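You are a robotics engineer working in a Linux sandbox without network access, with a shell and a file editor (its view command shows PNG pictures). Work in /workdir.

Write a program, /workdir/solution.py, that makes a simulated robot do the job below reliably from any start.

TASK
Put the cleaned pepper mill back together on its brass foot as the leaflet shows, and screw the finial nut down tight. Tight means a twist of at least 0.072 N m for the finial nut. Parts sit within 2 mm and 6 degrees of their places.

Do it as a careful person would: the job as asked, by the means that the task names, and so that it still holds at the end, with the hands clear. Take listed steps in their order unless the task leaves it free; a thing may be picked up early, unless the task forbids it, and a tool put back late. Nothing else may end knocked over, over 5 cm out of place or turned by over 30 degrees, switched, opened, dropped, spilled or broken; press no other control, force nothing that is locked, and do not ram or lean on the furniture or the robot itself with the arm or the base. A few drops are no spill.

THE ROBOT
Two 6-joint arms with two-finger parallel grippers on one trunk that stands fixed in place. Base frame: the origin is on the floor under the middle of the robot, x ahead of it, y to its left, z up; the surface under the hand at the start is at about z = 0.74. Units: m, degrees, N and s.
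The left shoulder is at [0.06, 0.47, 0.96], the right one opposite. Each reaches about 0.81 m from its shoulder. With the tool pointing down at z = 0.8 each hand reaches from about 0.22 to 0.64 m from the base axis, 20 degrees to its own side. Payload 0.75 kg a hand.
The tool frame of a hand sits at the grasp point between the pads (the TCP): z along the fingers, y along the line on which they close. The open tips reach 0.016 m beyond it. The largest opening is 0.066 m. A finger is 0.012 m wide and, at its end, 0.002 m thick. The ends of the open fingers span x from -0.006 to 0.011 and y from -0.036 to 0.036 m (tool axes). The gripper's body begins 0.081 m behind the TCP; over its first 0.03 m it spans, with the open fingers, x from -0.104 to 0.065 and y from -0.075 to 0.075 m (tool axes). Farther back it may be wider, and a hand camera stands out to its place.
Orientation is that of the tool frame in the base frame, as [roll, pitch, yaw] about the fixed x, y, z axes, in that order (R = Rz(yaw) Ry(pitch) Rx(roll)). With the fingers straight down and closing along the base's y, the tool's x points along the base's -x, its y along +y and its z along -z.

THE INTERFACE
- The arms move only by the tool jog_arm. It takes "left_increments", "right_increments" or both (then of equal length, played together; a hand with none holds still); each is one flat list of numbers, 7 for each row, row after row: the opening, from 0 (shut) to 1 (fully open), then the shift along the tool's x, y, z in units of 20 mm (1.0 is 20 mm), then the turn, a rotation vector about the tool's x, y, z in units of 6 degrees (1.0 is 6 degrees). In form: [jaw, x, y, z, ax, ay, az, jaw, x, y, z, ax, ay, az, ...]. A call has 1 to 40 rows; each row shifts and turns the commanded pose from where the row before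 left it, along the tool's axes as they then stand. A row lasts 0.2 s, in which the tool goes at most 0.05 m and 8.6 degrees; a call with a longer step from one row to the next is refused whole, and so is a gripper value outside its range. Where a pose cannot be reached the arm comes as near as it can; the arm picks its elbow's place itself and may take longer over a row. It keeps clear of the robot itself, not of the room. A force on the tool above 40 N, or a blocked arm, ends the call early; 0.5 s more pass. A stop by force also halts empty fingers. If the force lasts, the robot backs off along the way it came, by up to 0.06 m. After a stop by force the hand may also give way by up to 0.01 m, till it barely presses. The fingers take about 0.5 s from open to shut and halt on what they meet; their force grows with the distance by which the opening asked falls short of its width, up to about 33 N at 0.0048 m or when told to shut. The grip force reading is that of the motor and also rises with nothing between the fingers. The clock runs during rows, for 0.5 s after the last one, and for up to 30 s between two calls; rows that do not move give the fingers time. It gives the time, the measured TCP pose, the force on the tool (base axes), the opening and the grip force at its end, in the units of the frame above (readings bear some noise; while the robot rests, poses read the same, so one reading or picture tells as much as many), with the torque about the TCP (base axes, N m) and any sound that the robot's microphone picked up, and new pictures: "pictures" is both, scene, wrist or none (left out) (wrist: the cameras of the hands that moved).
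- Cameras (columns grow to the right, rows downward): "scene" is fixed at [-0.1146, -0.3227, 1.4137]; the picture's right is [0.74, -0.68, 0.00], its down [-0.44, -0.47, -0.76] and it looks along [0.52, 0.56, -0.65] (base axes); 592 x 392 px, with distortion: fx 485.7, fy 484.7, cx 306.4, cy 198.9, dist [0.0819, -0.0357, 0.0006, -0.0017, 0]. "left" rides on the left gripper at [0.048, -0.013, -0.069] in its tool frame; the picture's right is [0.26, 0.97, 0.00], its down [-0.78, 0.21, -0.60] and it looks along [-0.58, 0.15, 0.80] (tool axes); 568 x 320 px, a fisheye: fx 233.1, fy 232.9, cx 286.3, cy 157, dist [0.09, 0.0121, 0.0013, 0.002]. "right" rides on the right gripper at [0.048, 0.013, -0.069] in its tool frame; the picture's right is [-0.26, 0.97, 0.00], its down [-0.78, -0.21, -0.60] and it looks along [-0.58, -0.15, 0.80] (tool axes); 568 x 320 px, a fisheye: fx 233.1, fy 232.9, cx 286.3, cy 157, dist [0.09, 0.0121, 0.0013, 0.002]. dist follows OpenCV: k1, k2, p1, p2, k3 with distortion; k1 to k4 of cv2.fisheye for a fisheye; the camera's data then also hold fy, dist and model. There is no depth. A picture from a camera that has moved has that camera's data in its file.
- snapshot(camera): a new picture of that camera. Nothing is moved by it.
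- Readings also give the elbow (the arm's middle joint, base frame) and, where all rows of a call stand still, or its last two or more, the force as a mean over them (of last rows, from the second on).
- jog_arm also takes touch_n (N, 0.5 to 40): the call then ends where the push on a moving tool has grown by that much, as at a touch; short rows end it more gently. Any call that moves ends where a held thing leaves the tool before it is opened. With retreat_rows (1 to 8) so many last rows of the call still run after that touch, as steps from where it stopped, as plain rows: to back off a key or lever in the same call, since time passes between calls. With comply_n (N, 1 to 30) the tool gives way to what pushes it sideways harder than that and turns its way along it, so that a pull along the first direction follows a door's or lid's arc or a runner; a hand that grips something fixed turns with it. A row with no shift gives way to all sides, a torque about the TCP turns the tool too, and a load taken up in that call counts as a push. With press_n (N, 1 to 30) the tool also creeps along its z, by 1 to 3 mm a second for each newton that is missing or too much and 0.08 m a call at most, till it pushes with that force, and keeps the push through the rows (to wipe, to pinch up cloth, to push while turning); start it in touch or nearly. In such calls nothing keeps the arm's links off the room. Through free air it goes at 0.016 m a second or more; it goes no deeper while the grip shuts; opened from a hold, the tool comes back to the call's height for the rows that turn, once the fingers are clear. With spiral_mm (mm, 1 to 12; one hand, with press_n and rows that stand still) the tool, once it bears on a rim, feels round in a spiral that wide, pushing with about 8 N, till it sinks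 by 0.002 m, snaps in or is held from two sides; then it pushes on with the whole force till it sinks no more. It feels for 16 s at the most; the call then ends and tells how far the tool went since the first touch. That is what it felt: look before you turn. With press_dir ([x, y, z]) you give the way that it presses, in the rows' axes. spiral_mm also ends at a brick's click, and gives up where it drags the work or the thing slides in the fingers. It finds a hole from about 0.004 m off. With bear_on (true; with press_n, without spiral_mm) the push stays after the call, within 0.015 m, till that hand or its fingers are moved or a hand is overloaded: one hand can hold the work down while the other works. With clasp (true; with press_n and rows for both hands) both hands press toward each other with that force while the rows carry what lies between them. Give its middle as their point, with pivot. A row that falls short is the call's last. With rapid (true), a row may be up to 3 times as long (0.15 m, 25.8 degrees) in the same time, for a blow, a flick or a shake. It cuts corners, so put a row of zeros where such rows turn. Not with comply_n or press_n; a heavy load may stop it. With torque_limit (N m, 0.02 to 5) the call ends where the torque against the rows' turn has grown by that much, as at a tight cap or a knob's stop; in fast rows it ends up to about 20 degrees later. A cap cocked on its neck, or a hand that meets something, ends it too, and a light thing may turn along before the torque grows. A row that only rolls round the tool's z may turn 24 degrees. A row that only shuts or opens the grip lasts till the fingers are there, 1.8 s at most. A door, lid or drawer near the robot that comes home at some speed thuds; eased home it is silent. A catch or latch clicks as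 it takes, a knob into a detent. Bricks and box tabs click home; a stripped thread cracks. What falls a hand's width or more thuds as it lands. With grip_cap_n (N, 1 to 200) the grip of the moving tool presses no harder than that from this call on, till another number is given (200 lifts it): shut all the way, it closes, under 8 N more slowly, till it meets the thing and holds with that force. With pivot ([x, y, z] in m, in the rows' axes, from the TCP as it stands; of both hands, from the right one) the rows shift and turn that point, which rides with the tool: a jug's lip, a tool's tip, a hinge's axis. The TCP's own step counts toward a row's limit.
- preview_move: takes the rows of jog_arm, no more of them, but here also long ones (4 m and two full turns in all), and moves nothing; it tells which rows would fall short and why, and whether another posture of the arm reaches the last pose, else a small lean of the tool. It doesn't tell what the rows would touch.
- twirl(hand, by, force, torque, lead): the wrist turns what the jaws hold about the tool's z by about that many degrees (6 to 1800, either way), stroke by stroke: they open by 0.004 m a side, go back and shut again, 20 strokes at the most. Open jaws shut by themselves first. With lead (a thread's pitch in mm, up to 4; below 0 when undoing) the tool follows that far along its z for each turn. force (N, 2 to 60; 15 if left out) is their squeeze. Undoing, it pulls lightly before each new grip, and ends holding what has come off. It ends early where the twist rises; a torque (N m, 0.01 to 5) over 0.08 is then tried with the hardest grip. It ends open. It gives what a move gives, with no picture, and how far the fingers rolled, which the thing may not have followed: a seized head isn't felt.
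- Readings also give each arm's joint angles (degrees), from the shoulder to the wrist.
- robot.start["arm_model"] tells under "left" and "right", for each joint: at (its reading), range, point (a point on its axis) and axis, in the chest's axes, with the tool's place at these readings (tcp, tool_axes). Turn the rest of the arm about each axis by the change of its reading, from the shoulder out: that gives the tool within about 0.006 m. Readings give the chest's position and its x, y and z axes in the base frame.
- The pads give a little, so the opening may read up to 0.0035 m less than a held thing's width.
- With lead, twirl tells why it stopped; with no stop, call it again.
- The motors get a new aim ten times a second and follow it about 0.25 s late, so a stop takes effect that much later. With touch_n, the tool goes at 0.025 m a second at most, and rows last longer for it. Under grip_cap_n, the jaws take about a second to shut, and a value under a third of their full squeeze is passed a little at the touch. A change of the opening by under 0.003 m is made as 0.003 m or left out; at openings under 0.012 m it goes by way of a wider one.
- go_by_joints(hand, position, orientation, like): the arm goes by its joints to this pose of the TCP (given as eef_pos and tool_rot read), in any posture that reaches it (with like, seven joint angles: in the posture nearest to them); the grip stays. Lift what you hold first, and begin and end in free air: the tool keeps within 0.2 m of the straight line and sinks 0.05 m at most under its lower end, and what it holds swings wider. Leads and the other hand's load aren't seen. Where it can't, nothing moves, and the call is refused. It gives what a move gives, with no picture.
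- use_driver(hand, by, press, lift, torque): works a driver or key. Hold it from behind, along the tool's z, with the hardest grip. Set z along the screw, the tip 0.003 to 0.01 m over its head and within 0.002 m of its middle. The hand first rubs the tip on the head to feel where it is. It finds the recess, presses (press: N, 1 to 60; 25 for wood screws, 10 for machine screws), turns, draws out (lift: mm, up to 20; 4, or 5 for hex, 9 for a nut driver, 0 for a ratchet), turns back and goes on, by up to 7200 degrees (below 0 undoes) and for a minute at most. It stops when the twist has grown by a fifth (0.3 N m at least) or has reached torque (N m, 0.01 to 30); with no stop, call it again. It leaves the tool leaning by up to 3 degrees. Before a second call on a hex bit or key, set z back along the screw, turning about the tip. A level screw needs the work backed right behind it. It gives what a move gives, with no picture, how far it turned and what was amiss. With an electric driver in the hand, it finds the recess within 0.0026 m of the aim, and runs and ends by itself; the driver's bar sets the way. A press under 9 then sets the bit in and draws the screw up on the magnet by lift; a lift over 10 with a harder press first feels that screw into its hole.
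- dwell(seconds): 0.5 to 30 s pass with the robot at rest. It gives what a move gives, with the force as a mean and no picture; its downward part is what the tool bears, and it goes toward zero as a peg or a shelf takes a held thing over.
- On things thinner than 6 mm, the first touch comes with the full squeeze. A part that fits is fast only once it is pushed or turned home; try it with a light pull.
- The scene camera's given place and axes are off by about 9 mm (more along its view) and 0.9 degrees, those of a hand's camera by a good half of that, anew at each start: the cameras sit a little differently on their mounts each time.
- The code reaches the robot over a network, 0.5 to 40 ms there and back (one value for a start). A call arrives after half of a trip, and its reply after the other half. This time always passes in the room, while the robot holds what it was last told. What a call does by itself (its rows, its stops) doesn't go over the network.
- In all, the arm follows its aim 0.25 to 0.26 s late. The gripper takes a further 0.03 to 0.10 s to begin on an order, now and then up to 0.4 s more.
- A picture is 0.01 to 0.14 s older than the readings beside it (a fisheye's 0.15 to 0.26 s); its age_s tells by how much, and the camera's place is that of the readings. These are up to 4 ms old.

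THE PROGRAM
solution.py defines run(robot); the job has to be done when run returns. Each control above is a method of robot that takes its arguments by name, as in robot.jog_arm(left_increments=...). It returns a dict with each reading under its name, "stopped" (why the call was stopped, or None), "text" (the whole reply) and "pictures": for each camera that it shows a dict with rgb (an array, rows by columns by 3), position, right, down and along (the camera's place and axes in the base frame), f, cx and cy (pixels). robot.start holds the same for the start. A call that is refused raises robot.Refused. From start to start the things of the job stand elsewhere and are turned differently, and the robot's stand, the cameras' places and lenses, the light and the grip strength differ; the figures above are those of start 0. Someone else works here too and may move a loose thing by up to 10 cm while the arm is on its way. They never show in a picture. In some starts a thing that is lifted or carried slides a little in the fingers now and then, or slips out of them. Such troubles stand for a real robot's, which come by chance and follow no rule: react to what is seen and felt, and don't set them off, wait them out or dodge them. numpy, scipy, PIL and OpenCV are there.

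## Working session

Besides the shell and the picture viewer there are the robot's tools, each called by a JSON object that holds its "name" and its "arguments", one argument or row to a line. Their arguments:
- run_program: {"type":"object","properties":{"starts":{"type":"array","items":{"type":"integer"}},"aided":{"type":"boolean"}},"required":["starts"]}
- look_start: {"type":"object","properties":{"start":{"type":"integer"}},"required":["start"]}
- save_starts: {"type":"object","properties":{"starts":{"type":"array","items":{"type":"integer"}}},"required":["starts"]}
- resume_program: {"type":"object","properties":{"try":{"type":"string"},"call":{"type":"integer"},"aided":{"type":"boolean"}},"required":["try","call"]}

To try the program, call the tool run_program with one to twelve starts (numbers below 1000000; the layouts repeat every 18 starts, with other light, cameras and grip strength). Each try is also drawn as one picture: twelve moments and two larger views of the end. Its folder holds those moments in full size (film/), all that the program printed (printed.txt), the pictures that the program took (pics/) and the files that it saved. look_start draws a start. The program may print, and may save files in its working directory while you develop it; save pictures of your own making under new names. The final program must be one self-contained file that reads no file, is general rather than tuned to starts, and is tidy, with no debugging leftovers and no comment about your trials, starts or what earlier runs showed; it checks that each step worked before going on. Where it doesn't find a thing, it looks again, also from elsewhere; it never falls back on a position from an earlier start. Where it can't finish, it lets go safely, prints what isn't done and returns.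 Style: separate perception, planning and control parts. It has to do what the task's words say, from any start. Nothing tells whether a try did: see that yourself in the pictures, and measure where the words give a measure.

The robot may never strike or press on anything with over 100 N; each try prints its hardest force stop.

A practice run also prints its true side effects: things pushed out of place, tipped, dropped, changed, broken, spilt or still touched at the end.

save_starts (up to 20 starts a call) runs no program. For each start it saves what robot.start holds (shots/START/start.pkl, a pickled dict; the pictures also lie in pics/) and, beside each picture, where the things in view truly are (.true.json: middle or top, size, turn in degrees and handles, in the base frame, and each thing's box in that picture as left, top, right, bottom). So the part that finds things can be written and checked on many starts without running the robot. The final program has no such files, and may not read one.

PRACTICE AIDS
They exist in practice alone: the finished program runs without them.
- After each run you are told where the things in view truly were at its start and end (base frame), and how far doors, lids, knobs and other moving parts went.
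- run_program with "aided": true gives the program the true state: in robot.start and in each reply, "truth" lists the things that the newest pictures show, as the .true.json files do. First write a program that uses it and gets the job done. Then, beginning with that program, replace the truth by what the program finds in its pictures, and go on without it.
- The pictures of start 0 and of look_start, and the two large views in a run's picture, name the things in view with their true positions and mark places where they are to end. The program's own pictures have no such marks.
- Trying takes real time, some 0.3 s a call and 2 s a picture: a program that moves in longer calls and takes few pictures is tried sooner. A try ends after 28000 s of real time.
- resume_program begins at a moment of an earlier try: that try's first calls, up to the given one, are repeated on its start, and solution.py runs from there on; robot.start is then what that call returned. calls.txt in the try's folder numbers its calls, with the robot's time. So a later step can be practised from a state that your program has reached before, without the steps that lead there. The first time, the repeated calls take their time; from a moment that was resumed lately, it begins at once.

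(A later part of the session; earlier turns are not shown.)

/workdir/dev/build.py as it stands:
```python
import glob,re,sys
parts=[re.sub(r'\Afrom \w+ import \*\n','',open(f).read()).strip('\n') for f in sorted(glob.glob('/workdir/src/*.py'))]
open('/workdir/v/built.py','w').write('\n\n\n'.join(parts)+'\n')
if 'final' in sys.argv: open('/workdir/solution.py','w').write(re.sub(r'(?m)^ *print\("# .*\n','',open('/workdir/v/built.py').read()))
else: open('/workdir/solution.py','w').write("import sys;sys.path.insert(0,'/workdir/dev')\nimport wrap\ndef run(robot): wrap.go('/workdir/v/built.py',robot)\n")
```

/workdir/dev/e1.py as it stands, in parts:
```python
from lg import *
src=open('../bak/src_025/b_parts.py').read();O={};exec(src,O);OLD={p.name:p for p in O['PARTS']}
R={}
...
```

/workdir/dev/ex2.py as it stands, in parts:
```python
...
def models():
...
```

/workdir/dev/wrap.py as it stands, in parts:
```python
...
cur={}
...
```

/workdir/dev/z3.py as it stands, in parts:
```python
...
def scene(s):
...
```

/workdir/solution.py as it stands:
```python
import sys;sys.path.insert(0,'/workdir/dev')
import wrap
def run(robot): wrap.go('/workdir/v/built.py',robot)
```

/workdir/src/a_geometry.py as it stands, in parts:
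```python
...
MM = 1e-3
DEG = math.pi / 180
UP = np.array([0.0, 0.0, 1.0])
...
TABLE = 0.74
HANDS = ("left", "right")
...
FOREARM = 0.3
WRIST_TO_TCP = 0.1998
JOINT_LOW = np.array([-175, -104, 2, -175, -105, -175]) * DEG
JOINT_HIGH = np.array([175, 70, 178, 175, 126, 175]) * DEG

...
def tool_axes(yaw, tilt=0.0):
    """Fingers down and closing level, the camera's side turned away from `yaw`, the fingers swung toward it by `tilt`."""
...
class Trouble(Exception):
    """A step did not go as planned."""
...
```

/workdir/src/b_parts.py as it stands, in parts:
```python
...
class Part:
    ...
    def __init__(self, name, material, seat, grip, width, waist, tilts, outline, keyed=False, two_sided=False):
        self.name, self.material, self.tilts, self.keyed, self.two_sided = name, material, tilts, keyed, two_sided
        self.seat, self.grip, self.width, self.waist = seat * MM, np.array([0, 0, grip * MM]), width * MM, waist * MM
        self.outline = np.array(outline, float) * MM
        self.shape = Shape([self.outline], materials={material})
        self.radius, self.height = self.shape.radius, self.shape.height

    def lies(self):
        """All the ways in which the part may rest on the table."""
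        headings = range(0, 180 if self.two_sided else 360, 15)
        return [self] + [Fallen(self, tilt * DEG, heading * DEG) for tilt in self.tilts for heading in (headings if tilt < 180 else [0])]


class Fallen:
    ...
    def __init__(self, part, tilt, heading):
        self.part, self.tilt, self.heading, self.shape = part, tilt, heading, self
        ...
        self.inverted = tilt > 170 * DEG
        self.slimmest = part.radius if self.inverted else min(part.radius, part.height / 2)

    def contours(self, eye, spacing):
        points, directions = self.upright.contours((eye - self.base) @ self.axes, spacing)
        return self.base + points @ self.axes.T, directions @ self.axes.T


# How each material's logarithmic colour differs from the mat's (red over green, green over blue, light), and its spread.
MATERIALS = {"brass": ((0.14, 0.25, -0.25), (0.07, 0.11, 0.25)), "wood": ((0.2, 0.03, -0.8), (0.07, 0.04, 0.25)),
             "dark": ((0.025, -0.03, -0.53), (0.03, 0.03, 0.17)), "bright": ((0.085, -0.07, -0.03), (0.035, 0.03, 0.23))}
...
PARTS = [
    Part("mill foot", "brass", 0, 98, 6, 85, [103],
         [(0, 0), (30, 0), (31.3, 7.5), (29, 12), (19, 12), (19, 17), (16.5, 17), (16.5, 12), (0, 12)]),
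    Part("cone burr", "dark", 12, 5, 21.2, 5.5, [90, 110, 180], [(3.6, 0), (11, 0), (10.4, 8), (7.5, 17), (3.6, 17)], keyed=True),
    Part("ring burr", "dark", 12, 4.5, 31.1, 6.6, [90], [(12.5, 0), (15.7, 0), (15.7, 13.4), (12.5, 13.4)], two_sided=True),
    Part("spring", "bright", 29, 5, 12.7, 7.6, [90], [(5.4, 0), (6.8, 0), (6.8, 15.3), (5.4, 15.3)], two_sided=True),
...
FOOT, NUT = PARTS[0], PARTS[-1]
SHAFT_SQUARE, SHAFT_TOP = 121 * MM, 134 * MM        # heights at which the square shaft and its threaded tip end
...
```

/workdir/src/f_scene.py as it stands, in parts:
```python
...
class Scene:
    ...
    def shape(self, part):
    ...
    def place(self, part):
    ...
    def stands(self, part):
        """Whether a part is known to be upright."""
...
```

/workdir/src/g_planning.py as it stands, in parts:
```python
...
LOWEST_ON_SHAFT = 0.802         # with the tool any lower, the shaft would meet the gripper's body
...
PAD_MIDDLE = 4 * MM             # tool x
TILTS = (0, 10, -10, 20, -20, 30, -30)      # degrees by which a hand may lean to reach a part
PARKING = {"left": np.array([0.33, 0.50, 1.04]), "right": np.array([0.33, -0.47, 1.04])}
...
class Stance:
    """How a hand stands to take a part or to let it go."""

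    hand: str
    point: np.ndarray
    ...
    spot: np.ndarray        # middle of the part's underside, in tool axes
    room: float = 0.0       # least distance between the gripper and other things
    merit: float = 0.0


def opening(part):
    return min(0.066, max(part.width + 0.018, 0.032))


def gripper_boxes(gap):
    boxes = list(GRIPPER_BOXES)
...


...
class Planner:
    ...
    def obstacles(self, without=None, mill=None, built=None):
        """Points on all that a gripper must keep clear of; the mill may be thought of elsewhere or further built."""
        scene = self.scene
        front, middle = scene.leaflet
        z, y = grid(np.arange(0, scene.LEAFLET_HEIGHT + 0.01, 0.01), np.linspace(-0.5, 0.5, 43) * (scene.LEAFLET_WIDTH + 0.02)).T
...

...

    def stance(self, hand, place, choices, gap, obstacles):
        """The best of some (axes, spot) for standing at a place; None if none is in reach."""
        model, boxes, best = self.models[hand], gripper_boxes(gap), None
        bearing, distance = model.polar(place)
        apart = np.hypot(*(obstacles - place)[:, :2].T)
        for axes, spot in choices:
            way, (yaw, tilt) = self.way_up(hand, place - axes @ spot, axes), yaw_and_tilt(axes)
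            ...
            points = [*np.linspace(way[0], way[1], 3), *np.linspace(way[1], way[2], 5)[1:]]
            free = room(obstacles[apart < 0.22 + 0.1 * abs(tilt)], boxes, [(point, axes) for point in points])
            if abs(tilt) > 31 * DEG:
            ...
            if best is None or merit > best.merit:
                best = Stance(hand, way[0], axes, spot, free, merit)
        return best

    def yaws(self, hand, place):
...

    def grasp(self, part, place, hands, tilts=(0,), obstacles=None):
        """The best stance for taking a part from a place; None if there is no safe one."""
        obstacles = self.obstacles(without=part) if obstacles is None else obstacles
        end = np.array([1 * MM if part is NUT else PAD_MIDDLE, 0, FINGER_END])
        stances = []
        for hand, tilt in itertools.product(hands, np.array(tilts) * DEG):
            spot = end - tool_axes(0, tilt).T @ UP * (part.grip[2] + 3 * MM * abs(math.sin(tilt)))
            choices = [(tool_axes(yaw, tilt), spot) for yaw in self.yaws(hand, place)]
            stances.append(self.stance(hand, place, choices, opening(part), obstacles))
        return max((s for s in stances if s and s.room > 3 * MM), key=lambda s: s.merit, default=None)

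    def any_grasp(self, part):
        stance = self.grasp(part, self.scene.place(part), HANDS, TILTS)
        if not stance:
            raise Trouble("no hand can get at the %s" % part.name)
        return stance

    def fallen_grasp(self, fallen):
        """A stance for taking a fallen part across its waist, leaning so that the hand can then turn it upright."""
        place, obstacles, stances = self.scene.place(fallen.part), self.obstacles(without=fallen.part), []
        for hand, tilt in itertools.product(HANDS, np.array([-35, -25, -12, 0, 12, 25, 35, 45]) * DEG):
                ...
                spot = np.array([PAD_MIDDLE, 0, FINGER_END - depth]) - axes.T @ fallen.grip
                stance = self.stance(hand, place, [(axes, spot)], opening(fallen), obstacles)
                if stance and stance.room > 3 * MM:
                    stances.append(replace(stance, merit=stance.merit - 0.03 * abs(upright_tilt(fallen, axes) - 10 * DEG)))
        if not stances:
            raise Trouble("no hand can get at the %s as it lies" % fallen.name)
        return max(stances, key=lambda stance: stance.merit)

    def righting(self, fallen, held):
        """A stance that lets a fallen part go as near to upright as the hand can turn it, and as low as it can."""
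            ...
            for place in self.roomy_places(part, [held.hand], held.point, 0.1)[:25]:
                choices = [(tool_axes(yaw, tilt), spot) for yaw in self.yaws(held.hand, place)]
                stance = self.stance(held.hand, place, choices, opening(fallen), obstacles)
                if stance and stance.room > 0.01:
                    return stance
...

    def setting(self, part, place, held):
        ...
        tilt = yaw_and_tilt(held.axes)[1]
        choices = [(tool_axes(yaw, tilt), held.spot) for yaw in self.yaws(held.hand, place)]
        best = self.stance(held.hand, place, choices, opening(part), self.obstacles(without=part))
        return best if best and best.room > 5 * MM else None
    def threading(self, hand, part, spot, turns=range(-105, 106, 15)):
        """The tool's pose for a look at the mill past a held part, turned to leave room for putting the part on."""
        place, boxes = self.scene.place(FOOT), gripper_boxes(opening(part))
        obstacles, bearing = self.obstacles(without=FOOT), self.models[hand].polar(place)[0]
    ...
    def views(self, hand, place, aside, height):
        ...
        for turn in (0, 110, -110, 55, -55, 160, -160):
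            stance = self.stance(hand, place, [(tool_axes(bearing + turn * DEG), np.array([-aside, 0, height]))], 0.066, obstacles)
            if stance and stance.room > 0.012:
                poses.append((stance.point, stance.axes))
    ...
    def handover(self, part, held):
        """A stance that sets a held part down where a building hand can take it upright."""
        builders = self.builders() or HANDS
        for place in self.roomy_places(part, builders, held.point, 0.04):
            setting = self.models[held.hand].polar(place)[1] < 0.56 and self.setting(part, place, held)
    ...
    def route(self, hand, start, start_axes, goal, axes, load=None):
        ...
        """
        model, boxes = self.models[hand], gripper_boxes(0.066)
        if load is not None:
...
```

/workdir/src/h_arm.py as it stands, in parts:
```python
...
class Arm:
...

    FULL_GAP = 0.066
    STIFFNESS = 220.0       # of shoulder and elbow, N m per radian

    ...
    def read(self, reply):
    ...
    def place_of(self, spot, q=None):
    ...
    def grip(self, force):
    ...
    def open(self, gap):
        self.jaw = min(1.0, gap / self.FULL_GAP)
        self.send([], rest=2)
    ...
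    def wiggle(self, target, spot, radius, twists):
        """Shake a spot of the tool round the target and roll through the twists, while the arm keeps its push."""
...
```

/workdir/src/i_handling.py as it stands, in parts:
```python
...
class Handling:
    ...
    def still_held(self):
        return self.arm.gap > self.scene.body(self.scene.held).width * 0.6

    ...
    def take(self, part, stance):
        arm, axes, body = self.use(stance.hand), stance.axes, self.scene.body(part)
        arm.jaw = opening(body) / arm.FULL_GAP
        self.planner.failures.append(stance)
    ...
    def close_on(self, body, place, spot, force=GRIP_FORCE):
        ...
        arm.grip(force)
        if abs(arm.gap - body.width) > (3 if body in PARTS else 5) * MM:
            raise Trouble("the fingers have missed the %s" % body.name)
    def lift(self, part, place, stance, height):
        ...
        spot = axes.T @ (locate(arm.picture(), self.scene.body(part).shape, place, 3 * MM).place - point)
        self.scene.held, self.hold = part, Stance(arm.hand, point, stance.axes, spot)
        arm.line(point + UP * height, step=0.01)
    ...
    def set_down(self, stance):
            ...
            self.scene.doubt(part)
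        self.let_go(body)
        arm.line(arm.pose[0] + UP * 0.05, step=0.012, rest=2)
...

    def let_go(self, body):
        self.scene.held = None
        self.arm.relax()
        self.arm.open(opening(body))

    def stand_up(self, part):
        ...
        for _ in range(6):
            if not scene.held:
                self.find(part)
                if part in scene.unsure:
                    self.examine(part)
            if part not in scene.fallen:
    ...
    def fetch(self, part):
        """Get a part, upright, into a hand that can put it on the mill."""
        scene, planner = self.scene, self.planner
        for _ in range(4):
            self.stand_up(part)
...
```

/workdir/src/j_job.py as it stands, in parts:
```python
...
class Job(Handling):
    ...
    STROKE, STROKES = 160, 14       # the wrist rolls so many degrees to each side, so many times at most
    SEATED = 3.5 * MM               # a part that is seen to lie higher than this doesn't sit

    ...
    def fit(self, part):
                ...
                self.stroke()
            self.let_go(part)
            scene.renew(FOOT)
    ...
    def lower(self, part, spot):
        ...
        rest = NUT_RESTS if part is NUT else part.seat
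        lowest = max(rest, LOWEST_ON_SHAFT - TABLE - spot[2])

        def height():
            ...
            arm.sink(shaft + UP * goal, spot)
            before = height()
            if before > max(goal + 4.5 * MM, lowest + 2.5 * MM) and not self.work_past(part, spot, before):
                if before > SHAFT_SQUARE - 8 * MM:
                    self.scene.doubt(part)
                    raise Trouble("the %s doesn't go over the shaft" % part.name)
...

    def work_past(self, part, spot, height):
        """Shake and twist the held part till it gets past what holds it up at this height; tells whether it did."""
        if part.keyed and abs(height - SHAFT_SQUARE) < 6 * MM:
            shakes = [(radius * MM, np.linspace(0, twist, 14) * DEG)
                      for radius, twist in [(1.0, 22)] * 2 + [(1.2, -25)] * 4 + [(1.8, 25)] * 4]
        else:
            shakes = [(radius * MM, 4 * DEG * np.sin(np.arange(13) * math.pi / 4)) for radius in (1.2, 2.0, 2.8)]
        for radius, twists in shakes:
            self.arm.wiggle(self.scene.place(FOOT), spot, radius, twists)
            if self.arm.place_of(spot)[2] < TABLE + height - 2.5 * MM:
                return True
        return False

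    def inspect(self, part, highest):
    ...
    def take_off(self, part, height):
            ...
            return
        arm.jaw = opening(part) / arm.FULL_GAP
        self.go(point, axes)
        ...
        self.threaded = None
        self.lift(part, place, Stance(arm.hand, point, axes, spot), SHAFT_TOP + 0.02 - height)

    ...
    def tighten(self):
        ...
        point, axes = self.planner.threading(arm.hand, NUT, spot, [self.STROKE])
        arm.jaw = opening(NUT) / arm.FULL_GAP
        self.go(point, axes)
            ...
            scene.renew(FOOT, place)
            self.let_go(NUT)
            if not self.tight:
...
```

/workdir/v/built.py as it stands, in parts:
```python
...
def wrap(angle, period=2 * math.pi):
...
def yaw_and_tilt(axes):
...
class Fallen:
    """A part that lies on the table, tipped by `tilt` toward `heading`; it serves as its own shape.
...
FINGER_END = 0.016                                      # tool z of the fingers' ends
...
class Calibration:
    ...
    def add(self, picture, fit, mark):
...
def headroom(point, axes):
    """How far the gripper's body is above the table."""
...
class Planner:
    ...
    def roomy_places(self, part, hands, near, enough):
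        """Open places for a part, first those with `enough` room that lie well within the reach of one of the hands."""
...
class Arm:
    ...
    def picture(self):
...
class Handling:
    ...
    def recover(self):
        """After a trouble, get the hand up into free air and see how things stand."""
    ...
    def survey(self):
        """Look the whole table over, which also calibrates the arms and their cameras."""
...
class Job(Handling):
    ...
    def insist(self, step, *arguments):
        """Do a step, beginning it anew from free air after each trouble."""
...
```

```bash
cd /workdir; python - <<'EOF'
import re
def sub(f,*pairs):
    s=open('src/'+f).read()
    for a,b in pairs:
        assert s.count(a)==1,(f,a,s.count(a))
        s=s.replace(a,b)
    open('src/'+f,'w').write(s)
sub('b_parts.py',
('''        self.radius, self.height = self.shape.radius, self.shape.height

''','''        self.radius, self.height = self.shape.radius, self.shape.height
        self.lowest_grip, self.thinnest = self.grip[2], self.width

    def span(self, direction):
        return self.width

'''),
('''        self.slimmest = part.radius if self.inverted else min(part.radius, part.height / 2)
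''','''        self.slimmest = part.radius if self.inverted else min(part.radius, part.height / 2)
        self.lowest_grip, self.thinnest = max(self.grip[2] - 8 * MM, 2 * MM), min(self.width, 2 * self.slimmest)

    def span(self, direction):
        """The width that it takes up along a level direction."""
        radii, heights = np.concatenate(self.upright.outlines).T
        along = self.axes[:, 2] @ direction
        return 2 * (np.abs((heights - self.part.height / 2) * along) + radii * math.sqrt(max(0, 1 - along ** 2))).max()
'''))
sub('g_planning.py',
('''TILTS = (0''','''PLAY = 18 * MM                  # by which the fingers open wider than a part
TILTS = (0'''),
('''    room: float = 0.0       # least''','''    gap: float              # of the open fingers
    room: float = 0.0       # least'''),
('''def opening(part):
    return min(0.066, max(part.width + 0.018, 0.032))
''','''def opening(width, play=PLAY):
    return min(FULL_GAP, max(width, 0.014) + play)
'''),
('''def gripper_boxes(gap):''','''@functools.lru_cache
def gripper_boxes(gap):'''),
('''    def stance(self, hand, place, choices, gap, obstacles):
        """The best of some (axes, spot) for standing at a place; None if none is in reach."""
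        model, boxes, best = self.models[hand], gripper_boxes(gap), None
''','''    def stance(self, hand, place, choices, obstacles):
        """The best of some (axes, spot, gap) for standing at a place; None if none is in reach."""
        model, best = self.models[hand], None
'''),
('for axes, spot in choices:','for axes, spot, gap in choices:'),
('abs(tilt)], boxes, [(point','abs(tilt)], gripper_boxes(gap), [(point'),
('Stance(hand, way[0], axes, spot, free, merit)','Stance(hand, way[0], axes, spot, gap, free, merit)'),
('''    def grasp(self, part, place, hands, tilts=(0,), obstacles=None):
        """The best stance for taking a part from a place; None if there is no safe one."""
        obstacles = self.obstacles(without=part) if obstacles is None else obstacles
        end = np.array([1 * MM if part is NUT else PAD_MIDDLE, 0, FINGER_END])
        stances = []
        for hand, tilt in itertools.product(hands, np.array(tilts) * DEG):
            spot = end - tool_axes(0, tilt).T @ UP * (part.grip[2] + 3 * MM * abs(math.sin(tilt)))
            choices = [(tool_axes(yaw, tilt), spot) for yaw in self.yaws(hand, place)]
            stances.append(self.stance(hand, place, choices, opening(part), obstacles))
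        return max((s for s in stances if s and s.room > 3 * MM), key=lambda s: s.merit, default=None)

    def any_grasp(self, part):
        stance = self.grasp(part, self.scene.place(part), HANDS, TILTS)
        if not stance:
            raise Trouble("no hand can get at the %s" % part.name)
        return stance

    def fallen_grasp(self, fallen):
        """A stance for taking a fallen part across its waist, leaning so that the hand can then turn it upright."""
''','''    def grasp(self, part, place, hands, tilts=(0,), obstacles=None, play=PLAY):
        """The best stance for taking a part from a place; None if there is no safe one."""
        obstacles = self.obstacles(without=part) if obstacles is None else obstacles
        body, end = self.scene.body(part), np.array([1 * MM if part is NUT else PAD_MIDDLE, 0, FINGER_END])
        stances = []
        for hand, tilt in itertools.product(hands, np.array(tilts) * DEG):
            spot = end - tool_axes(0, tilt).T @ UP * (body.lowest_grip + 3 * MM * abs(math.sin(tilt)))
            spans = [(axes, body.span(axes[:, 1])) for axes in (tool_axes(yaw, tilt) for yaw in self.yaws(hand, place))]
            choices = [(axes, spot, opening(span, play)) for axes, span in spans if span < FULL_GAP - 6 * MM]
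            stances.append(self.stance(hand, place, choices, obstacles))
        return max((s for s in stances if s and s.room > play / 6), key=lambda s: s.merit, default=None)

    def any_grasp(self, part):
        """A stance that gets a part out of an awkward place."""
        for play in (PLAY, PLAY / 2):
            stance = self.grasp(part, self.scene.place(part), HANDS, TILTS, play=play)
            if stance:
                return stance
        raise Trouble("no hand can get at the %s" % part.name)

    def fallen_grasp(self, fallen):
        """A stance for taking a fallen part across its waist, leaning so that the hand can then turn it upright; or None."""
'''),
('[(axes, spot)], opening(fallen), obstacles)','[(axes, spot, opening(fallen.width))], obstacles)'),
('''        if not stances:
            raise Trouble("no hand can get at the %s as it lies" % fallen.name)
        return max(stances, key=lambda stance: stance.merit)
''','''        return max(stances, key=lambda stance: stance.merit, default=None)
'''),
('''                choices = [(tool_axes(yaw, tilt), spot) for yaw in self.yaws(held.hand, place)]
                stance = self.stance(held.hand, place, choices, opening(fallen), obstacles)
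''','''                choices = [(tool_axes(yaw, tilt), spot, held.gap) for yaw in self.yaws(held.hand, place)]
                stance = self.stance(held.hand, place, choices, obstacles)
'''),
('''(tool_axes(yaw, tilt), held.spot) for yaw in self.yaws(held.hand, place)]
        best = self.stance(held.hand, place, choices, opening(part), self''','''(tool_axes(yaw, tilt), held.spot, held.gap) for yaw in self.yaws(held.hand, place)]
        best = self.stance(held.hand, place, choices, self'''),
('gripper_boxes(opening(part))','gripper_boxes(opening(part.width))'),
('''            stance = self.stance(hand, place, [(tool_axes(bearing + turn * DEG), np.array([-aside, 0, height]))], 0.066, obstacles)
''','''            choice = tool_axes(bearing + turn * DEG), np.array([-aside, 0, height]), FULL_GAP
            stance = self.stance(hand, place, [choice], obstacles)
'''),
('gripper_boxes(0.066)','gripper_boxes(FULL_GAP)'),
('''where a building hand can take it upright."""''','''where a building hand can take it well."""'''),
('held.point, 0.04):','held.point, 0.04 if self.scene.stands(part) else 0.1):'),
)
sub('a_geometry.py',('WRIST_TO_TCP = 0.1998\n','WRIST_TO_TCP = 0.1998\nFULL_GAP = 0.066\n'))
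sub('h_arm.py',('    FULL_GAP = 0.066\n',''),('self.FULL_GAP','FULL_GAP'))
sub('i_handling.py',
('self.scene.body(self.scene.held).width * 0.6','self.scene.body(self.scene.held).thinnest * 0.6'),
('arm.jaw = opening(body) / arm.FULL_GAP','arm.jaw = stance.gap / FULL_GAP'),
('if abs(arm.gap - body.width) > (3 if body in PARTS else 5) * MM:','if abs(arm.gap - body.width) > 3 * MM if body in PARTS else arm.gap < 0.7 * body.thinnest:'),
('part, Stance(arm.hand, point, stance.axes, spot)','part, replace(stance, point=point, spot=spot)'),
('self.let_go(body)','self.let_go(stance.gap)'),
('def let_go(self, body):','def let_go(self, gap):'),
('self.arm.open(opening(body))','self.arm.open(gap)'),
('''        scene = self.scene
        for _ in range(6):''','''        scene, planner = self.scene, self.planner
        for _ in range(6):'''),
('''            if not scene.held:
                self.take(part, self.planner.fallen_grasp(scene.fallen[part]))
            self.set_down(self.planner.righting(scene.fallen[part], self.hold))
''','''            fallen = scene.fallen[part]
            if not scene.held:
                self.take(part, planner.fallen_grasp(fallen) or planner.any_grasp(part))
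            across = abs(self.hold.axes[:, 1] @ fallen.axes[:, 2]) < 0.05
            self.set_down(planner.righting(fallen, self.hold) if across else planner.handover(part, self.hold))
'''),
)
sub('j_job.py',
('self.let_go(part)','self.let_go(opening(part.width))'),
('self.let_go(NUT)','self.let_go(opening(NUT.width))'),
('arm.jaw = opening(part) / arm.FULL_GAP','arm.jaw = opening(part.width) / FULL_GAP'),
('arm.jaw = opening(NUT) / arm.FULL_GAP','arm.jaw = opening(NUT.width) / FULL_GAP'),
('Stance(arm.hand, point, axes, spot), SHAFT','Stance(arm.hand, point, axes, spot, opening(part.width)), SHAFT'),
('''        lowest = max(rest, LOWEST_ON_SHAFT - TABLE - spot[2])
''','''        lowest, roll = max(rest, LOWEST_ON_SHAFT - TABLE - spot[2]), arm.q[5]
'''),
('''            before = height()
            if before > max(goal + 4.5 * MM, lowest + 2.5 * MM) and not self.work_past(part, spot, before):
                if before > SHAFT_SQUARE - 8 * MM:
''','''            before = height()
            if before > max(goal + 4.5 * MM, lowest + 2.5 * MM) and not self.work_past(part, spot, roll):
                if before > SHAFT_SQUARE - (14 if part.keyed else 8) * MM:
'''),
('''    def work_past(self, part, spot, height):
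        """Shake and twist the held part till it gets past what holds it up at this height; tells whether it did."""
        if part.keyed and abs(height - SHAFT_SQUARE) < 6 * MM:
            shakes = [(radius * MM, np.linspace(0, twist, 14) * DEG)
                      for radius, twist in [(1.0, 22)] * 2 + [(1.2, -25)] * 4 + [(1.8, 25)] * 4]
        else:
            shakes = [(radius * MM, 4 * DEG * np.sin(np.arange(13) * math.pi / 4)) for radius in (1.2, 2.0, 2.8)]
        for radius, twists in shakes:
            self.arm.wiggle(self.scene.place(FOOT), spot, radius, twists)
            if self.arm.place_of(spot)[2] < TABLE + height - 2.5 * MM:
                return True
        return False
''','''    def work_past(self, part, spot, roll):
        """Shake the held part, and twist it to each side of a roll of the wrist, till it drops; tells whether it did."""
        arm, shaft = self.arm, self.scene.place(FOOT)
        at_square = part.keyed and -14 * MM < arm.place_of(spot)[2] - TABLE - SHAFT_SQUARE < 6 * MM
        if at_square:
            arm.grip(self.HARDEST_GRIP)
        for radius, twist in self.TWISTS if at_square else [(1.2, 0), (2.0, 0), (2.8, 0)]:
            before = arm.place_of(spot)[2]
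            twists = np.linspace(0, roll + twist * DEG - arm.q[5], 14) if at_square else 4 * DEG * np.sin(np.arange(13) * math.pi / 4)
            arm.wiggle(shaft, spot, radius * MM, twists)
            if arm.place_of(spot)[2] < before - 2.5 * MM:
                return True
        return False
'''),
('''    SEATED = 3.5 * MM ''','''    # Shake (mm) and roll (degrees) with which a square hole is searched for the shaft's square.
    TWISTS = [(1.0, 25), (1.0, 50), (1.2, 0), (1.2, -25), (1.2, -50), (1.8, -25), (1.8, 0), (1.8, 25), (1.8, 50)]
    SEATED = 3.5 * MM '''),
)
EOF
grep -n "FULL_GAP\|opening(" src/*.py | grep -v "^src/g_"; python dev/build.py
```

```text
src/a_geometry.py:28:FULL_GAP = 0.066
src/h_arm.py:134:        self.jaw = min(1.0, gap / FULL_GAP)
src/i_handling.py:154:        arm.jaw = stance.gap / FULL_GAP
src/j_job.py:85:            self.let_go(opening(part.width))
src/j_job.py:173:        arm.jaw = opening(part.width) / FULL_GAP
src/j_job.py:178:        self.lift(part, place, Stance(arm.hand, point, axes, spot, opening(part.width)), SHAFT_TOP + 0.02 - height)
src/j_job.py:193:        arm.jaw = opening(NUT.width) / FULL_GAP
src/j_job.py:208:            self.let_go(opening(NUT.width))
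```

```bash
cd /workdir; cat dev/exp.py; cat > dev/r4.py <<'EOF'
"""topple parts, then stand them up with the first across-grasp ruled out"""
import numpy as np,wrap as W
def main(G,robot,plan=4):
    globals().update({k:v for k,v in G.items() if not k.startswith('__') and k!='print'})
    job=Job(robot);job.survey();S=job.scene;PL=job.planner
    rng=np.random.default_rng(int(S.place(FOOT)[0]*1e6))
    def truth(part):
        job.arm.picture();return W.cur['log'][-1]['truth'].get(part.name)
    def release(part,waist,upright,tilt,hand):
        ax=tool_axes(0,tilt);level=Fallen(part,abs(upright-tilt),0).grip[2]
        drop=max(0,0.008-headroom(UP*(TABLE+level)-ax@waist,ax));spot=waist-ax.T@UP*(level+drop+3*MM)
        for place in PL.roomy_places(part,[hand],job.hold.point,0.1)[:40]:
            yaws=rng.permutation(PL.yaws(hand,place))[:4]
            st=PL.stance(hand,place,[(tool_axes(y,tilt),spot,opening(part.width)) for y in yaws],PL.obstacles(part))
            if st and st.room>0.007:
                job.set_down(st);S.unsure.add(part);return
        raise Trouble('no release')
    fg=PL.fallen_grasp;tk=job.take;flag=[0]
    def fg2(f):
        flag[0]+=1
        return fg(f) if flag[0]>1 else None
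    def take(part,st):
        b=S.body(part);tk(part,st)
        if b is not part: out.append('[lie %d rel %d open %.0f gap %.1f]'%(b.tilt/DEG,abs(wrap(yaw_and_tilt(st.axes)[0]-b.heading,math.pi))/DEG,st.gap*1e3,job.arm.gap*1e3))
    PL.fallen_grasp=fg2;job.take=take
    W.dump=lambda *a:None
    for part in [PARTS[1:][i] for i in rng.permutation(len(PARTS)-1) if i!=7][:plan]:
        out=[part.name[:7]];flag[0]=0
        try:
            sts=[s for s in (PL.grasp(part,S.place(part),HANDS,(t,)) for t in (-40,-30,-20)) if s]
            if not sts: continue
            job.take(part,sts[0]);t0=yaw_and_tilt(sts[0].axes)[1]
            waist=job.hold.spot+job.hold.axes.T@UP*part.waist
            release(part,waist,t0,t0+88*DEG,sts[0].hand)
            job.insist(job.stand_up,part)
            out.append('end tilt %s'%truth(part)['tilt'])
        except Trouble as e:
            out.append(str(e)[:50]);job.recover()
            if S.held: job.let_go(0.066)
        print(' '.join(out))
EOF
python dev/exp.py r4; cat solution.py
```

```text
import sys
open('/workdir/solution.py','w').write(f"import sys;sys.path.insert(0,'/workdir/dev')\nimport wrap,{sys.argv[1]}\ndef run(robot): wrap.go('/workdir/v/built.py',robot,{sys.argv[1]}.main)\n")
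import sys;sys.path.insert(0,'/workdir/dev')
import wrap,r4
def run(robot): wrap.go('/workdir/v/built.py',robot,r4.main)
```

{"name": "run_program", "arguments": {
  "starts": [0,3,10,15],
  "aided": true
}}

```text
start 0: the program ran to its end; ended at 3036 s after 1698 calls; force stops 0; side effects: none; picture: runs/030_start0/film.png
truly, at the start (base frame, m): mill foot middle [0.406, 0.215, 0.807], turned 147.0 degrees; cone burr middle [0.49, 0.203, 0.749], turned 158.0 degrees; ring burr middle [0.307, 0.099, 0.747], turned 117.0 degrees; spring middle [0.526, 0.352, 0.748], turned -53.0 degrees; shaft guide middle [0.301, 0.209, 0.744], turned 18.0 degrees; tall barrel middle [0.31, 0.408, 0.764], turned -67.0 degrees; brass band middle [0.3, -0.099, 0.746], turned -149.0 degrees; short barrel middle [0.448, 0.016, 0.754], turned -85.0 degrees; drive plate middle [0.532, 0.047, 0.746], turned 134.0 degrees; mill head middle [0.452, 0.33, 0.756], turned -45.0 degrees; finial nut middle [0.528, 0.132, 0.75], turned -85.0 degrees; pepper mill leaflet middle [0.675, 0.217, 0.873], turned -91.0 degrees
truly, at the end (base frame, m): mill foot middle [0.406, 0.215, 0.807], turned 147.0 degrees; cone burr middle [0.49, 0.203, 0.749], turned 158.0 degrees; ring burr middle [0.302, 0.093, 0.747], turned -169.0 degrees; spring middle [0.488, 0.442, 0.748], turned 35.0 degrees; shaft guide middle [0.301, 0.209, 0.744], turned 18.0 degrees; tall barrel middle [0.31, 0.408, 0.764], turned -67.0 degrees; brass band middle [0.33, -0.128, 0.746], turned 103.0 degrees; short barrel middle [0.448, 0.016, 0.754], turned -85.0 degrees; drive plate middle [0.532, 0.047, 0.746], turned 134.0 degrees; mill head middle [0.555, 0.356, 0.756], turned 45.0 degrees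; finial nut middle [0.528, 0.132, 0.75], turned -85.0 degrees; blue napkin middle [0.4, -0.411, 0.759], its own corners [[0.316, -0.414, 0.75], [0.394, -0.519, 0.742], [0.442, -0.312, 0.76], [0.369, -0.293, 0.743]], 21% lying open; folded orange t-shirt middle [0.362, 0.815, 0.771], turned -89.0 degrees; folded orange t-shirt middle [0.365, 0.819, 0.75], turned -91.0 degrees
spring [lie 90 rel 65 open 38 gap 19.1] [lie 90 rel 0 open 32 gap 12.5] end tilt 0
ring bu [lie 90 rel 14 open 52 gap 32.5] [lie 90 rel 0 open 49 gap 30.4] end tilt 180
833 Trying again, since the mill head doesn't stay upright.
1049 Trying again, since the mill head is not where it seemed to be.
1208 Trying again, since the mill head is not where it seemed to be.
1591 Trying again, since the mill head doesn't stay upright.
1933 Trying again, since the mill head is not where it seemed to be.
2314 Trying again, since the mill head doesn't stay upright.
2696 Trying again, since the mill head doesn't stay upright.
mill he [lie 180 rel 54 open 66 gap 55.7] [lie 180 rel 86 open 66 gap 55.4] [lie 180 rel 33 open 66 gap 56.0] [lie 180 rel 30 open 66 gap 54.5] [lie 180 rel 31 open 66 gap 56.0] [lie 180 rel 30 open 66 gap 55.1] [lie 180 rel 32 open 66 gap 54.5] [lie 180 rel 31 open 66 gap 55.4] [lie 180 rel 32 open 66 gap 55.7] [lie 180 rel 32 open 66 gap 55.7] [lie 180 rel 30 open 66 gap 55.1] [lie 180 rel 31 open 66 gap 54.5] [lie 180 rel 31 open 66 gap 56.0] [lie 180 rel 30 open 66 gap 54.5] [lie 180 rel 1 open 66 gap 55.7] [lie 180 rel 31 open 66 gap 55.7] [lie 180 rel 31 open 66 gap 55.7] [lie 180 rel 32 open 66 gap 54.8] [lie 180 rel 32 open 66 gap 56.0] [lie 180 rel 31 open 66 gap 56.0] [lie 180 rel 32 open 66 gap 56.0] [lie 180 rel 30 open 66 gap 56.3] [lie 180 rel 31 open 66 gap 55.4] [lie 180 rel 32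 open 66 gap 55.4] [lie 180 rel 32 open 66 gap 55.7] [lie 180 rel 30 open 66 gap 56.0] [lie 180 rel 29 open 66 gap 55.1] [lie 180 rel 28 open 66 gap 55.4] [lie 180 rel 29 open 66 gap 55.7] [lie 180 rel 32 open 66 gap 56.0] [lie 180 rel 31 open 66 gap 54.8] [lie 180 rel 31 open 66 gap 55.1] [lie 180 rel 32 open 66 gap 55.4] [lie 180 rel 33 open 66 gap 54.5] [lie 180 rel 32 open 66 gap 55.4] [lie 180 rel 31 open 66 gap 55.1] the mill head is not where it seemed to be
2943 Trying again, since the fingers have missed the brass band.
brass b [lie 90 rel 0 open 66 gap 51.9] end tilt 0
calls 1698

start 3: the program ran to its end; ended at 3501 s after 2004 calls; force stops 0; side effects: none; picture: runs/030_start3/film.png
truly, at the start (base frame, m): mill foot middle [0.312, 0.234, 0.807], turned 97.0 degrees; cone burr middle [0.455, 0.169, 0.749], turned -139.0 degrees; ring burr middle [0.464, 0.065, 0.747], turned 124.0 degrees; spring middle [0.389, 0.148, 0.748], turned 145.0 degrees; shaft guide middle [0.404, -0.108, 0.744], turned 130.0 degrees; tall barrel middle [0.301, 0.396, 0.764], turned 47.0 degrees; brass band middle [0.41, -0.027, 0.746], turned -111.0 degrees; short barrel middle [0.522, -0.168, 0.754], turned -31.0 degrees; drive plate middle [0.405, 0.096, 0.746], turned -5.0 degrees; mill head middle [0.466, 0.294, 0.756], turned 30.0 degrees; finial nut middle [0.397, 0.34, 0.75], turned 149.0 degrees; pepper mill leaflet middle [0.673, 0.158, 0.873], turned -90.0 degrees
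truly, at the end (base frame, m): mill foot middle [0.312, 0.234, 0.807], turned 97.0 degrees; cone burr middle [0.455, 0.169, 0.749], turned -139.0 degrees; ring burr middle [0.464, 0.065, 0.747], turned 124.0 degrees; spring middle [0.527, 0.45, 0.748], turned -85.0 degrees; shaft guide middle [0.404, -0.108, 0.744], turned 130.0 degrees; tall barrel middle [0.306, 0.407, 0.764], turned 156.0 degrees; brass band middle [0.41, -0.027, 0.746], turned -111.0 degrees; short barrel middle [0.522, -0.168, 0.754], turned -31.0 degrees; drive plate middle [0.405, 0.096, 0.746], turned -5.0 degrees; mill head middle [0.509, 0.236, 0.756], turned -134.0 degrees; finial nut middle [0.43, 0.425, 0.75], turned -141.0 degrees; pepper mill leaflet middle [0.673, 0.158, 0.873], turned -90.0 degrees; blue napkin middle [0.4, -0.411, 0.759], its own corners [[0.316, -0.414, 0.75], [0.394, -0.519, 0.742], [0.442, -0.312, 0.76], [0.369, -0.293, 0.743]], 21% lying open
finial  [lie 86 rel 76 open 41 gap 21.6] [lie 86 rel 0 open 39 gap 21.4] end tilt 0
tall ba [lie 96 rel 76 open 66 gap 42.7] [lie 96 rel 0 open 66 gap 55.9] end tilt 0
spring [lie 90 rel 89 open 33 gap 15.6] [lie 90 rel 0 open 32 gap 12.5] end tilt 0
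973 Trying again, since the mill head doesn't stay upright.
1317 Trying again, since the mill head doesn't stay upright.
1676 Trying again, since the mill head doesn't stay upright.
2039 Trying again, since the mill head doesn't stay upright.
2401 Trying again, since the mill head doesn't stay upright.
2760 Trying again, since the mill head doesn't stay upright.
3124 Trying again, since the mill head doesn't stay upright.
mill he [lie 180 rel 75 open 66 gap 55.9] [lie 180 rel 65 open 66 gap 55.7] [lie 180 rel 71 open 66 gap 55.9] [lie 180 rel 72 open 66 gap 55.9] [lie 180 rel 72 open 66 gap 55.4] [lie 180 rel 72 open 66 gap 54.5] [lie 180 rel 73 open 66 gap 55.7] [lie 180 rel 74 open 66 gap 55.0] [lie 180 rel 80 open 66 gap 55.9] [lie 180 rel 71 open 66 gap 55.2] [lie 180 rel 73 open 66 gap 56.2] [lie 180 rel 72 open 66 gap 55.7] [lie 180 rel 75 open 66 gap 55.0] [lie 180 rel 78 open 66 gap 55.2] [lie 180 rel 74 open 66 gap 55.7] [lie 180 rel 72 open 66 gap 56.2] [lie 180 rel 71 open 66 gap 55.7] [lie 180 rel 72 open 66 gap 56.2] [lie 180 rel 73 open 66 gap 55.0] [lie 180 rel 72 open 66 gap 55.7] [lie 180 rel 75 open 66 gap 55.4] [lie 180 rel 72 open 66 gap 56.2] [lie 180 rel 72 open 66 gap 55.7] [lie 180 rel 74 open 66 gap 55.0] [lie 180 rel 72 open 66 gap 55.2] [lie 180 rel 72 open 66 gap 54.5] [lie 180 rel 73 open 66 gap 55.4] [lie 180 rel 74 open 66 gap 55.7] [lie 180 rel 72 open 66 gap 55.4] [lie 180 rel 74 open 66 gap 55.7] [lie 180 rel 74 open 66 gap 54.7] [lie 180 rel 73 open 66 gap 55.2] [lie 180 rel 72 open 66 gap 55.7] [lie 180 rel 72 open 66 gap 56.2] [lie 180 rel 72 open 66 gap 55.7] [lie 180 rel 78 open 66 gap 55.2] [lie 180 rel 73 open 66 gap 55.7] [lie 180 rel 77 open 66 gap 55.4] [lie 180 rel 71 open 66 gap 56.2] [lie 180 rel 72 open 66 gap 55.0] [lie 180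 rel 73 open 66 gap 55.7] [lie 180 rel 77 open 66 gap 55.4] [lie 180 rel 49 open 66 gap 55.4] [lie 180 rel 72 open 66 gap 54.7] [lie 180 rel 79 open 66 gap 55.2] [lie 180 rel 74 open 66 gap 55.2] [lie 180 rel 72 open 66 gap 55.7] [lie 180 rel 48 open 66 gap 55.7] the mill head doesn't stay upright
calls 2004

start 10: the program ran to its end; ended at 3094 s after 1708 calls; force stops 0; side effects: none; picture: runs/030_start10/film.png
truly, at the start (base frame, m): mill foot middle [0.294, -0.085, 0.807], turned -21.0 degrees; cone burr middle [0.356, 0.029, 0.749], turned 101.0 degrees; ring burr middle [0.465, 0.098, 0.747], turned 130.0 degrees; spring middle [0.319, 0.003, 0.748], turned -96.0 degrees; shaft guide middle [0.46, 0.182, 0.744], turned -124.0 degrees; tall barrel middle [0.511, 0.278, 0.764], turned 8.0 degrees; brass band middle [0.467, -0.122, 0.746], turned 9.0 degrees; short barrel middle [0.531, -0.034, 0.754], turned 166.0 degrees; drive plate middle [0.311, 0.107, 0.746], turned -93.0 degrees; mill head middle [0.434, 0.383, 0.756], turned -130.0 degrees; finial nut middle [0.46, 0.028, 0.75], turned -168.0 degrees; blue napkin middle [0.4, -0.411, 0.759], its own corners [[0.316, -0.414, 0.75], [0.394, -0.519, 0.742], [0.442, -0.312, 0.76], [0.369, -0.293, 0.743]], 21% lying open; pepper mill leaflet middle [0.684, 0.137, 0.873], turned -90.0 degrees
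truly, at the end (base frame, m): mill foot middle [0.294, -0.085, 0.807], turned -21.0 degrees; cone burr middle [0.356, 0.029, 0.749], turned 101.0 degrees; ring burr middle [0.465, 0.098, 0.747], turned 130.0 degrees; spring middle [0.386, -0.19, 0.748], turned -147.0 degrees; shaft guide middle [0.465, 0.204, 0.744], turned -67.0 degrees; tall barrel middle [0.511, 0.278, 0.764], turned 8.0 degrees; brass band middle [0.467, -0.122, 0.746], turned 9.0 degrees; short barrel middle [0.531, -0.034, 0.754], turned 166.0 degrees; drive plate middle [0.311, 0.107, 0.746], turned -93.0 degrees; mill head middle [0.289, 0.239, 0.756], turned -80.0 degrees; finial nut middle [0.303, -0.203, 0.75], turned -91.0 degrees; blue napkin middle [0.4, -0.411, 0.759], its own corners [[0.316, -0.414, 0.75], [0.394, -0.519, 0.742], [0.442, -0.312, 0.76], [0.369, -0.293, 0.743]], 21% lying open; pepper mill leaflet middle [0.684, 0.137, 0.873], turned -90.0 degrees
[lie 90 rel 0 open 32 gap 12.9] end tilt 180
finial  [lie 86 rel 27 open 43 gap 22.6] [lie 86 rel 0 open 39 gap 21.1] end tilt 0
shaft g the fingers have missed the shaft guide
  ! 670 stand_up/take/lift/line ['stopped in row 7 (left hand): the held thing left the tool; the commanded pose is now the measured one']
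670 Trying again, since the left arm stopped: stopped in row 7 (left hand): the held thing left the tool; the commanded pose is now the measured one.
  ! 844 stand_up/set_down ['stopped in row 5 (left hand): the held thing left the tool; the commanded pose is now the measured one']
844 Trying again, since the left arm stopped: stopped in row 5 (left hand): the held thing left the tool; the commanded pose is now the measured one.
1212 Trying again, since the mill head doesn't stay upright.
1584 Trying again, since the mill head doesn't stay upright.
1963 Trying again, since the mill head doesn't stay upright.
2343 Trying again, since the mill head doesn't stay upright.
2714 Trying again, since the mill head doesn't stay upright.
mill he [lie 180 rel 2 open 66 gap 56.2] [lie 180 rel 23 open 66 gap 55.8] [lie 180 rel 1 open 66 gap 55.8] [lie 180 rel 51 open 66 gap 55.0] [lie 180 rel 20 open 66 gap 55.0] [lie 180 rel 48 open 66 gap 54.6] [lie 180 rel 22 open 66 gap 55.4] [lie 180 rel 30 open 66 gap 56.2] [lie 180 rel 60 open 66 gap 55.0] [lie 180 rel 59 open 66 gap 56.2] [lie 180 rel 31 open 66 gap 56.2] [lie 180 rel 59 open 66 gap 55.0] [lie 180 rel 30 open 66 gap 55.8] [lie 180 rel 59 open 66 gap 55.8] [lie 180 rel 59 open 66 gap 56.2] [lie 180 rel 59 open 66 gap 54.6] [lie 180 rel 30 open 66 gap 56.2] [lie 180 rel 31 open 66 gap 55.8] [lie 180 rel 31 open 66 gap 55.0] [lie 180 rel 59 open 66 gap 54.6] [lie 180 rel 59 open 66 gap 55.4] [lie 180 rel 61 open 66 gap 56.2] [lie 180 rel 59 open 66 gap 56.2] [lie 180 rel 59 open 66 gap 55.8] [lie 180 rel 60 open 66 gap 55.4] [lie 180 rel 31 open 66 gap 55.8] [lie 180 rel 30 open 66 gap 54.6] [lie 180 rel 60 open 66 gap 55.4] [lie 180 rel 31 open 66 gap 54.6] [lie 180 rel 59 open 66 gap 55.4] [lie 180 rel 59 open 66 gap 55.4] [lie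 180 rel 58 open 66 gap 55.4] [lie 180 rel 30 open 66 gap 55.4] [lie 180 rel 30 open 66 gap 55.0] [lie 180 rel 59 open 66 gap 54.6] [lie 180 rel 29 open 66 gap 55.0] [lie 180 rel 60 open 66 gap 55.8] [lie 180 rel 58 open 66 gap 54.6] [lie 180 rel 59 open 66 gap 55.4] [lie 180 rel 58 open 66 gap 55.0] [lie 180 rel 60 open 66 gap 55.4] the mill head doesn't stay upright
calls 1708

start 15: the program ran to its end; ended at 1957 s after 1090 calls; force stops 0; side effects: none; picture: runs/030_start15/film.png
truly, at the start (base frame, m): mill foot middle [0.333, 0.069, 0.807], turned 64.0 degrees; cone burr middle [0.305, -0.042, 0.749], turned 152.0 degrees; ring burr middle [0.3, -0.162, 0.747], turned 143.0 degrees; spring middle [0.482, -0.136, 0.748], turned 98.0 degrees; shaft guide middle [0.352, 0.204, 0.744], turned 22.0 degrees; tall barrel middle [0.28, 0.286, 0.764], turned 61.0 degrees; brass band middle [0.444, 0.154, 0.746], turned 131.0 degrees; short barrel middle [0.412, -0.202, 0.754], turned -116.0 degrees; drive plate middle [0.465, 0.061, 0.746], turned 123.0 degrees; mill head middle [0.487, 0.354, 0.756], turned 1.0 degrees; finial nut middle [0.399, -0.031, 0.75], turned 109.0 degrees; pepper mill leaflet middle [0.633, 0.105, 0.873], turned -91.0 degrees; blue napkin middle [0.35, -0.461, 0.759], its own corners [[0.266, -0.463, 0.75], [0.344, -0.569, 0.742], [0.392, -0.362, 0.76], [0.32, -0.343, 0.743]], 21% lying open
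truly, at the end (base frame, m): mill foot middle [0.333, 0.069, 0.807], turned 64.0 degrees; cone burr middle [0.426, 0.324, 0.749], turned -159.0 degrees; ring burr middle [0.3, -0.162, 0.747], turned 143.0 degrees; spring middle [0.279, -0.057, 0.748], turned 116.0 degrees; shaft guide middle [0.352, 0.204, 0.744], turned 22.0 degrees; tall barrel middle [0.291, 0.347, 0.764], turned -174.0 degrees; brass band middle [0.444, 0.154, 0.746], turned 131.0 degrees; short barrel middle [0.412, -0.202, 0.754], turned -116.0 degrees; drive plate middle [0.465, 0.061, 0.746], turned 123.0 degrees; mill head middle [0.56, 0.385, 0.756], turned -4.0 degrees; finial nut middle [0.399, -0.031, 0.75], turned 109.0 degrees; blue napkin middle [0.35, -0.461, 0.759], its own corners [[0.266, -0.463, 0.75], [0.344, -0.569, 0.742], [0.392, -0.362, 0.76], [0.32, -0.343, 0.743]], 21% lying open; folded orange t-shirt middle [0.312, 0.765, 0.771], turned -89.0 degrees; pepper mill leaflet middle [0.633, 0.105, 0.873], turned -91.0 degrees; folded orange t-shirt middle [0.315, 0.769, 0.75], turned -91.0 degrees
  ! 198 stand_up/set_down ['stopped in row 5 (left hand): the held thing left the tool; the commanded pose is now the measured one']
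198 Trying again, since the left arm stopped: stopped in row 5 (left hand): the held thing left the tool; the commanded pose is now the measured one.
580 Trying again, since the mill head doesn't stay upright.
  ! 760 stand_up/take/lift/line ['stopped in row 7 (left hand): the held thing left the tool; the commanded pose is now the measured one']
760 Trying again, since the left arm stopped: stopped in row 7 (left hand): the held thing left the tool; the commanded pose is now the measured one.
1153 Trying again, since the mill head doesn't stay upright.
  ! 1339 stand_up/set_down ['heard: thud', 'stopped in row 6 (left hand): the held thing left the tool; the commanded pose is now the measured one']
1339 Trying again, since the left arm stopped: stopped in row 6 (left hand): the held thing left the tool; the commanded pose is now the measured one.
mill he [lie 180 rel 19 open 66 gap 55.9] [lie 180 rel 24 open 66 gap 54.3] [lie 180 rel 22 open 66 gap 55.5] [lie 180 rel 60 open 66 gap 55.9] [lie 180 rel 86 open 66 gap 55.9] [lie 180 rel 32 open 66 gap 55.9] [lie 180 rel 62 open 66 gap 54.3] [lie 180 rel 55 open 66 gap 54.7] [lie 180 rel 89 open 66 gap 55.9] [lie 180 rel 83 open 66 gap 55.9] [lie 180 rel 60 open 66 gap 54.3] [lie 180 rel 85 open 66 gap 54.3] [lie 180 rel 60 open 66 gap 55.5] [lie 180 rel 63 open 66 gap 55.5] [lie 180 rel 60 open 66 gap 55.9] [lie 180 rel 61 open 66 gap 55.9] [lie 180 rel 89 open 66 gap 54.7] [lie 180 rel 87 open 66 gap 55.9] [lie 180 rel 61 open 66 gap 55.9] end tilt 0
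cone bu [lie 110 rel 72 open 43 gap 16.7] [lie 90 rel 0 open 40 gap 21.3] end tilt 0
spring [lie 90 rel 89 open 33 gap 16.0] [lie 90 rel 0 open 32 gap 12.5] end tilt 0
tall ba [lie 96 rel 87 open 66 gap 43.3] [lie 96 rel 0 open 66 gap 55.9] end tilt 0
calls 1090
```

```bash
cd /workdir; for r in 030_start3 030_start15 030_start0; do grep -n "take mill head" -A2 runs/$r/trace.txt | sed -n 1,12p; echo; done; grep "take\|set_down" runs/030_start15/trace.txt | sed -n 36,46p; grep -n "guide" -A1 runs/030_start10/trace.txt | head; grep -n "band" -A1 runs/030_start0/trace.txt | head -20
```

```text
28:602 # take mill head left yaw -69 tilt -40 room 11 at [48. 27.]
29-617 # set_down left yaw -112 tilt 48 room 18 at [49. 31.]
30-631 # examine mill head
31:658 # take mill head left yaw -76 tilt 0 room 21 at [51. 34.]
32-676 # set_down left yaw -67 tilt -45 room 11 at [49. 29.]
33-689 # examine mill head
34:714 # take mill head left yaw -66 tilt -35 room 21 at [48. 30.]
35-730 # set_down left yaw -97 tilt 75 room 12 at [49. 30.]
36-745 # examine mill head
37:772 # take mill head left yaw -72 tilt -35 room 16 at [50. 25.]
38-787 # set_down left yaw -97 tilt 75 room 12 at [49. 30.]
39-802 # examine mill head

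1:57 # take mill head left yaw 60 tilt -40 room 11 at [50. 36.]
2-77 # set_down left yaw 47 tilt 48 room 34 at [45. 38.]
3-91 # examine mill head
4:117 # take mill head left yaw -19 tilt 0 room 31 at [42. 35.]
5-137 # set_down left yaw 11 tilt -45 room 12 at [44. 34.]
6-151 # examine mill head
7:177 # take mill head left yaw 24 tilt -35 room 31 at [41. 34.]
8-196 # set_down left yaw -64 tilt 75 room 12 at [43. 34.]
9-198 Trying again, since the left arm stopped: stopped in row 5 (left hand): the held thing left the tool; the commanded pose is now the measured one.
--
11:227 # take mill head left yaw 23 tilt -35 room 31 at [39. 34.]
12-247 # set_down left yaw 26 tilt 75 room 12 at [43. 34.]

19:422 # take mill head left yaw 55 tilt -40 room 11 at [46. 34.]
20-444 # set_down left yaw -91 tilt 48 room 16 at [51. 34.]
21-461 # examine mill head
22:487 # take mill head left yaw -55 tilt 0 room 19 at [50. 39.]
23-504 # set_down left yaw 89 tilt -45 room 12 at [51. 35.]
24-520 # examine mill head
25:548 # take mill head left yaw -94 tilt -35 room 16 at [51. 31.]
26-566 # set_down left yaw 14 tilt 75 room 12 at [51. 34.]
27-584 # examine mill head
28:610 # take mill head left yaw -147 tilt -35 room 7 at [54. 36.]
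29-627 # set_down left yaw 14 tilt 75 room 12 at [50. 34.]
30-647 # examine mill head

1184 # take mill head left yaw 90 tilt -35 room 22 at [48. 36.]
1204 # set_down left yaw -58 tilt 75 room 12 at [45. 38.]
1250 # take mill head left yaw 87 tilt -35 room 19 at [47. 34.]
1270 # set_down left yaw -58 tilt 75 room 12 at [45. 38.]
1315 # take mill head left yaw 119 tilt -35 room 29 at [48. 35.]
1337 # set_down left yaw -58 tilt 75 room 12 at [45. 38.]
1370 # take cone burr right yaw 0 tilt -40 room 11 at [32. -5.]
1396 # set_down right yaw 102 tilt 48 room 17 at [ 55. -23.]
1436 # take cone burr right yaw 26 tilt 0 room 22 at [ 56. -23.]
1453 # set_down right yaw 155 tilt 0 room 22 at [25. -6.]
1492 # take cone burr left yaw -117 tilt 35 room 19 at [25. -6.]
19:444 # take shaft guide left yaw -96 tilt -40 room 9 at [46. 17.]
20-473 # take mill head left yaw 17 tilt -40 room 11 at [45. 39.]
140:2860 # take brass band right yaw 12 tilt -40 room 10 at [31. -9.]
141-2882 # set_down right yaw 129 tilt 48 room 32 at [ 34. -11.]
142:2898 # examine brass band
143:2926 # take brass band right yaw 54 tilt 0 room 50 at [ 33. -10.]
144:2943 Trying again, since the fingers have missed the brass band.
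145:2951 # examine brass band
146:2975 # take brass band right yaw -36 tilt -35 room 37 at [ 33. -12.]
147-2991 # set_down right yaw 67 tilt 55 room 12 at [ 33. -12.]
148:3008 # examine brass band
```

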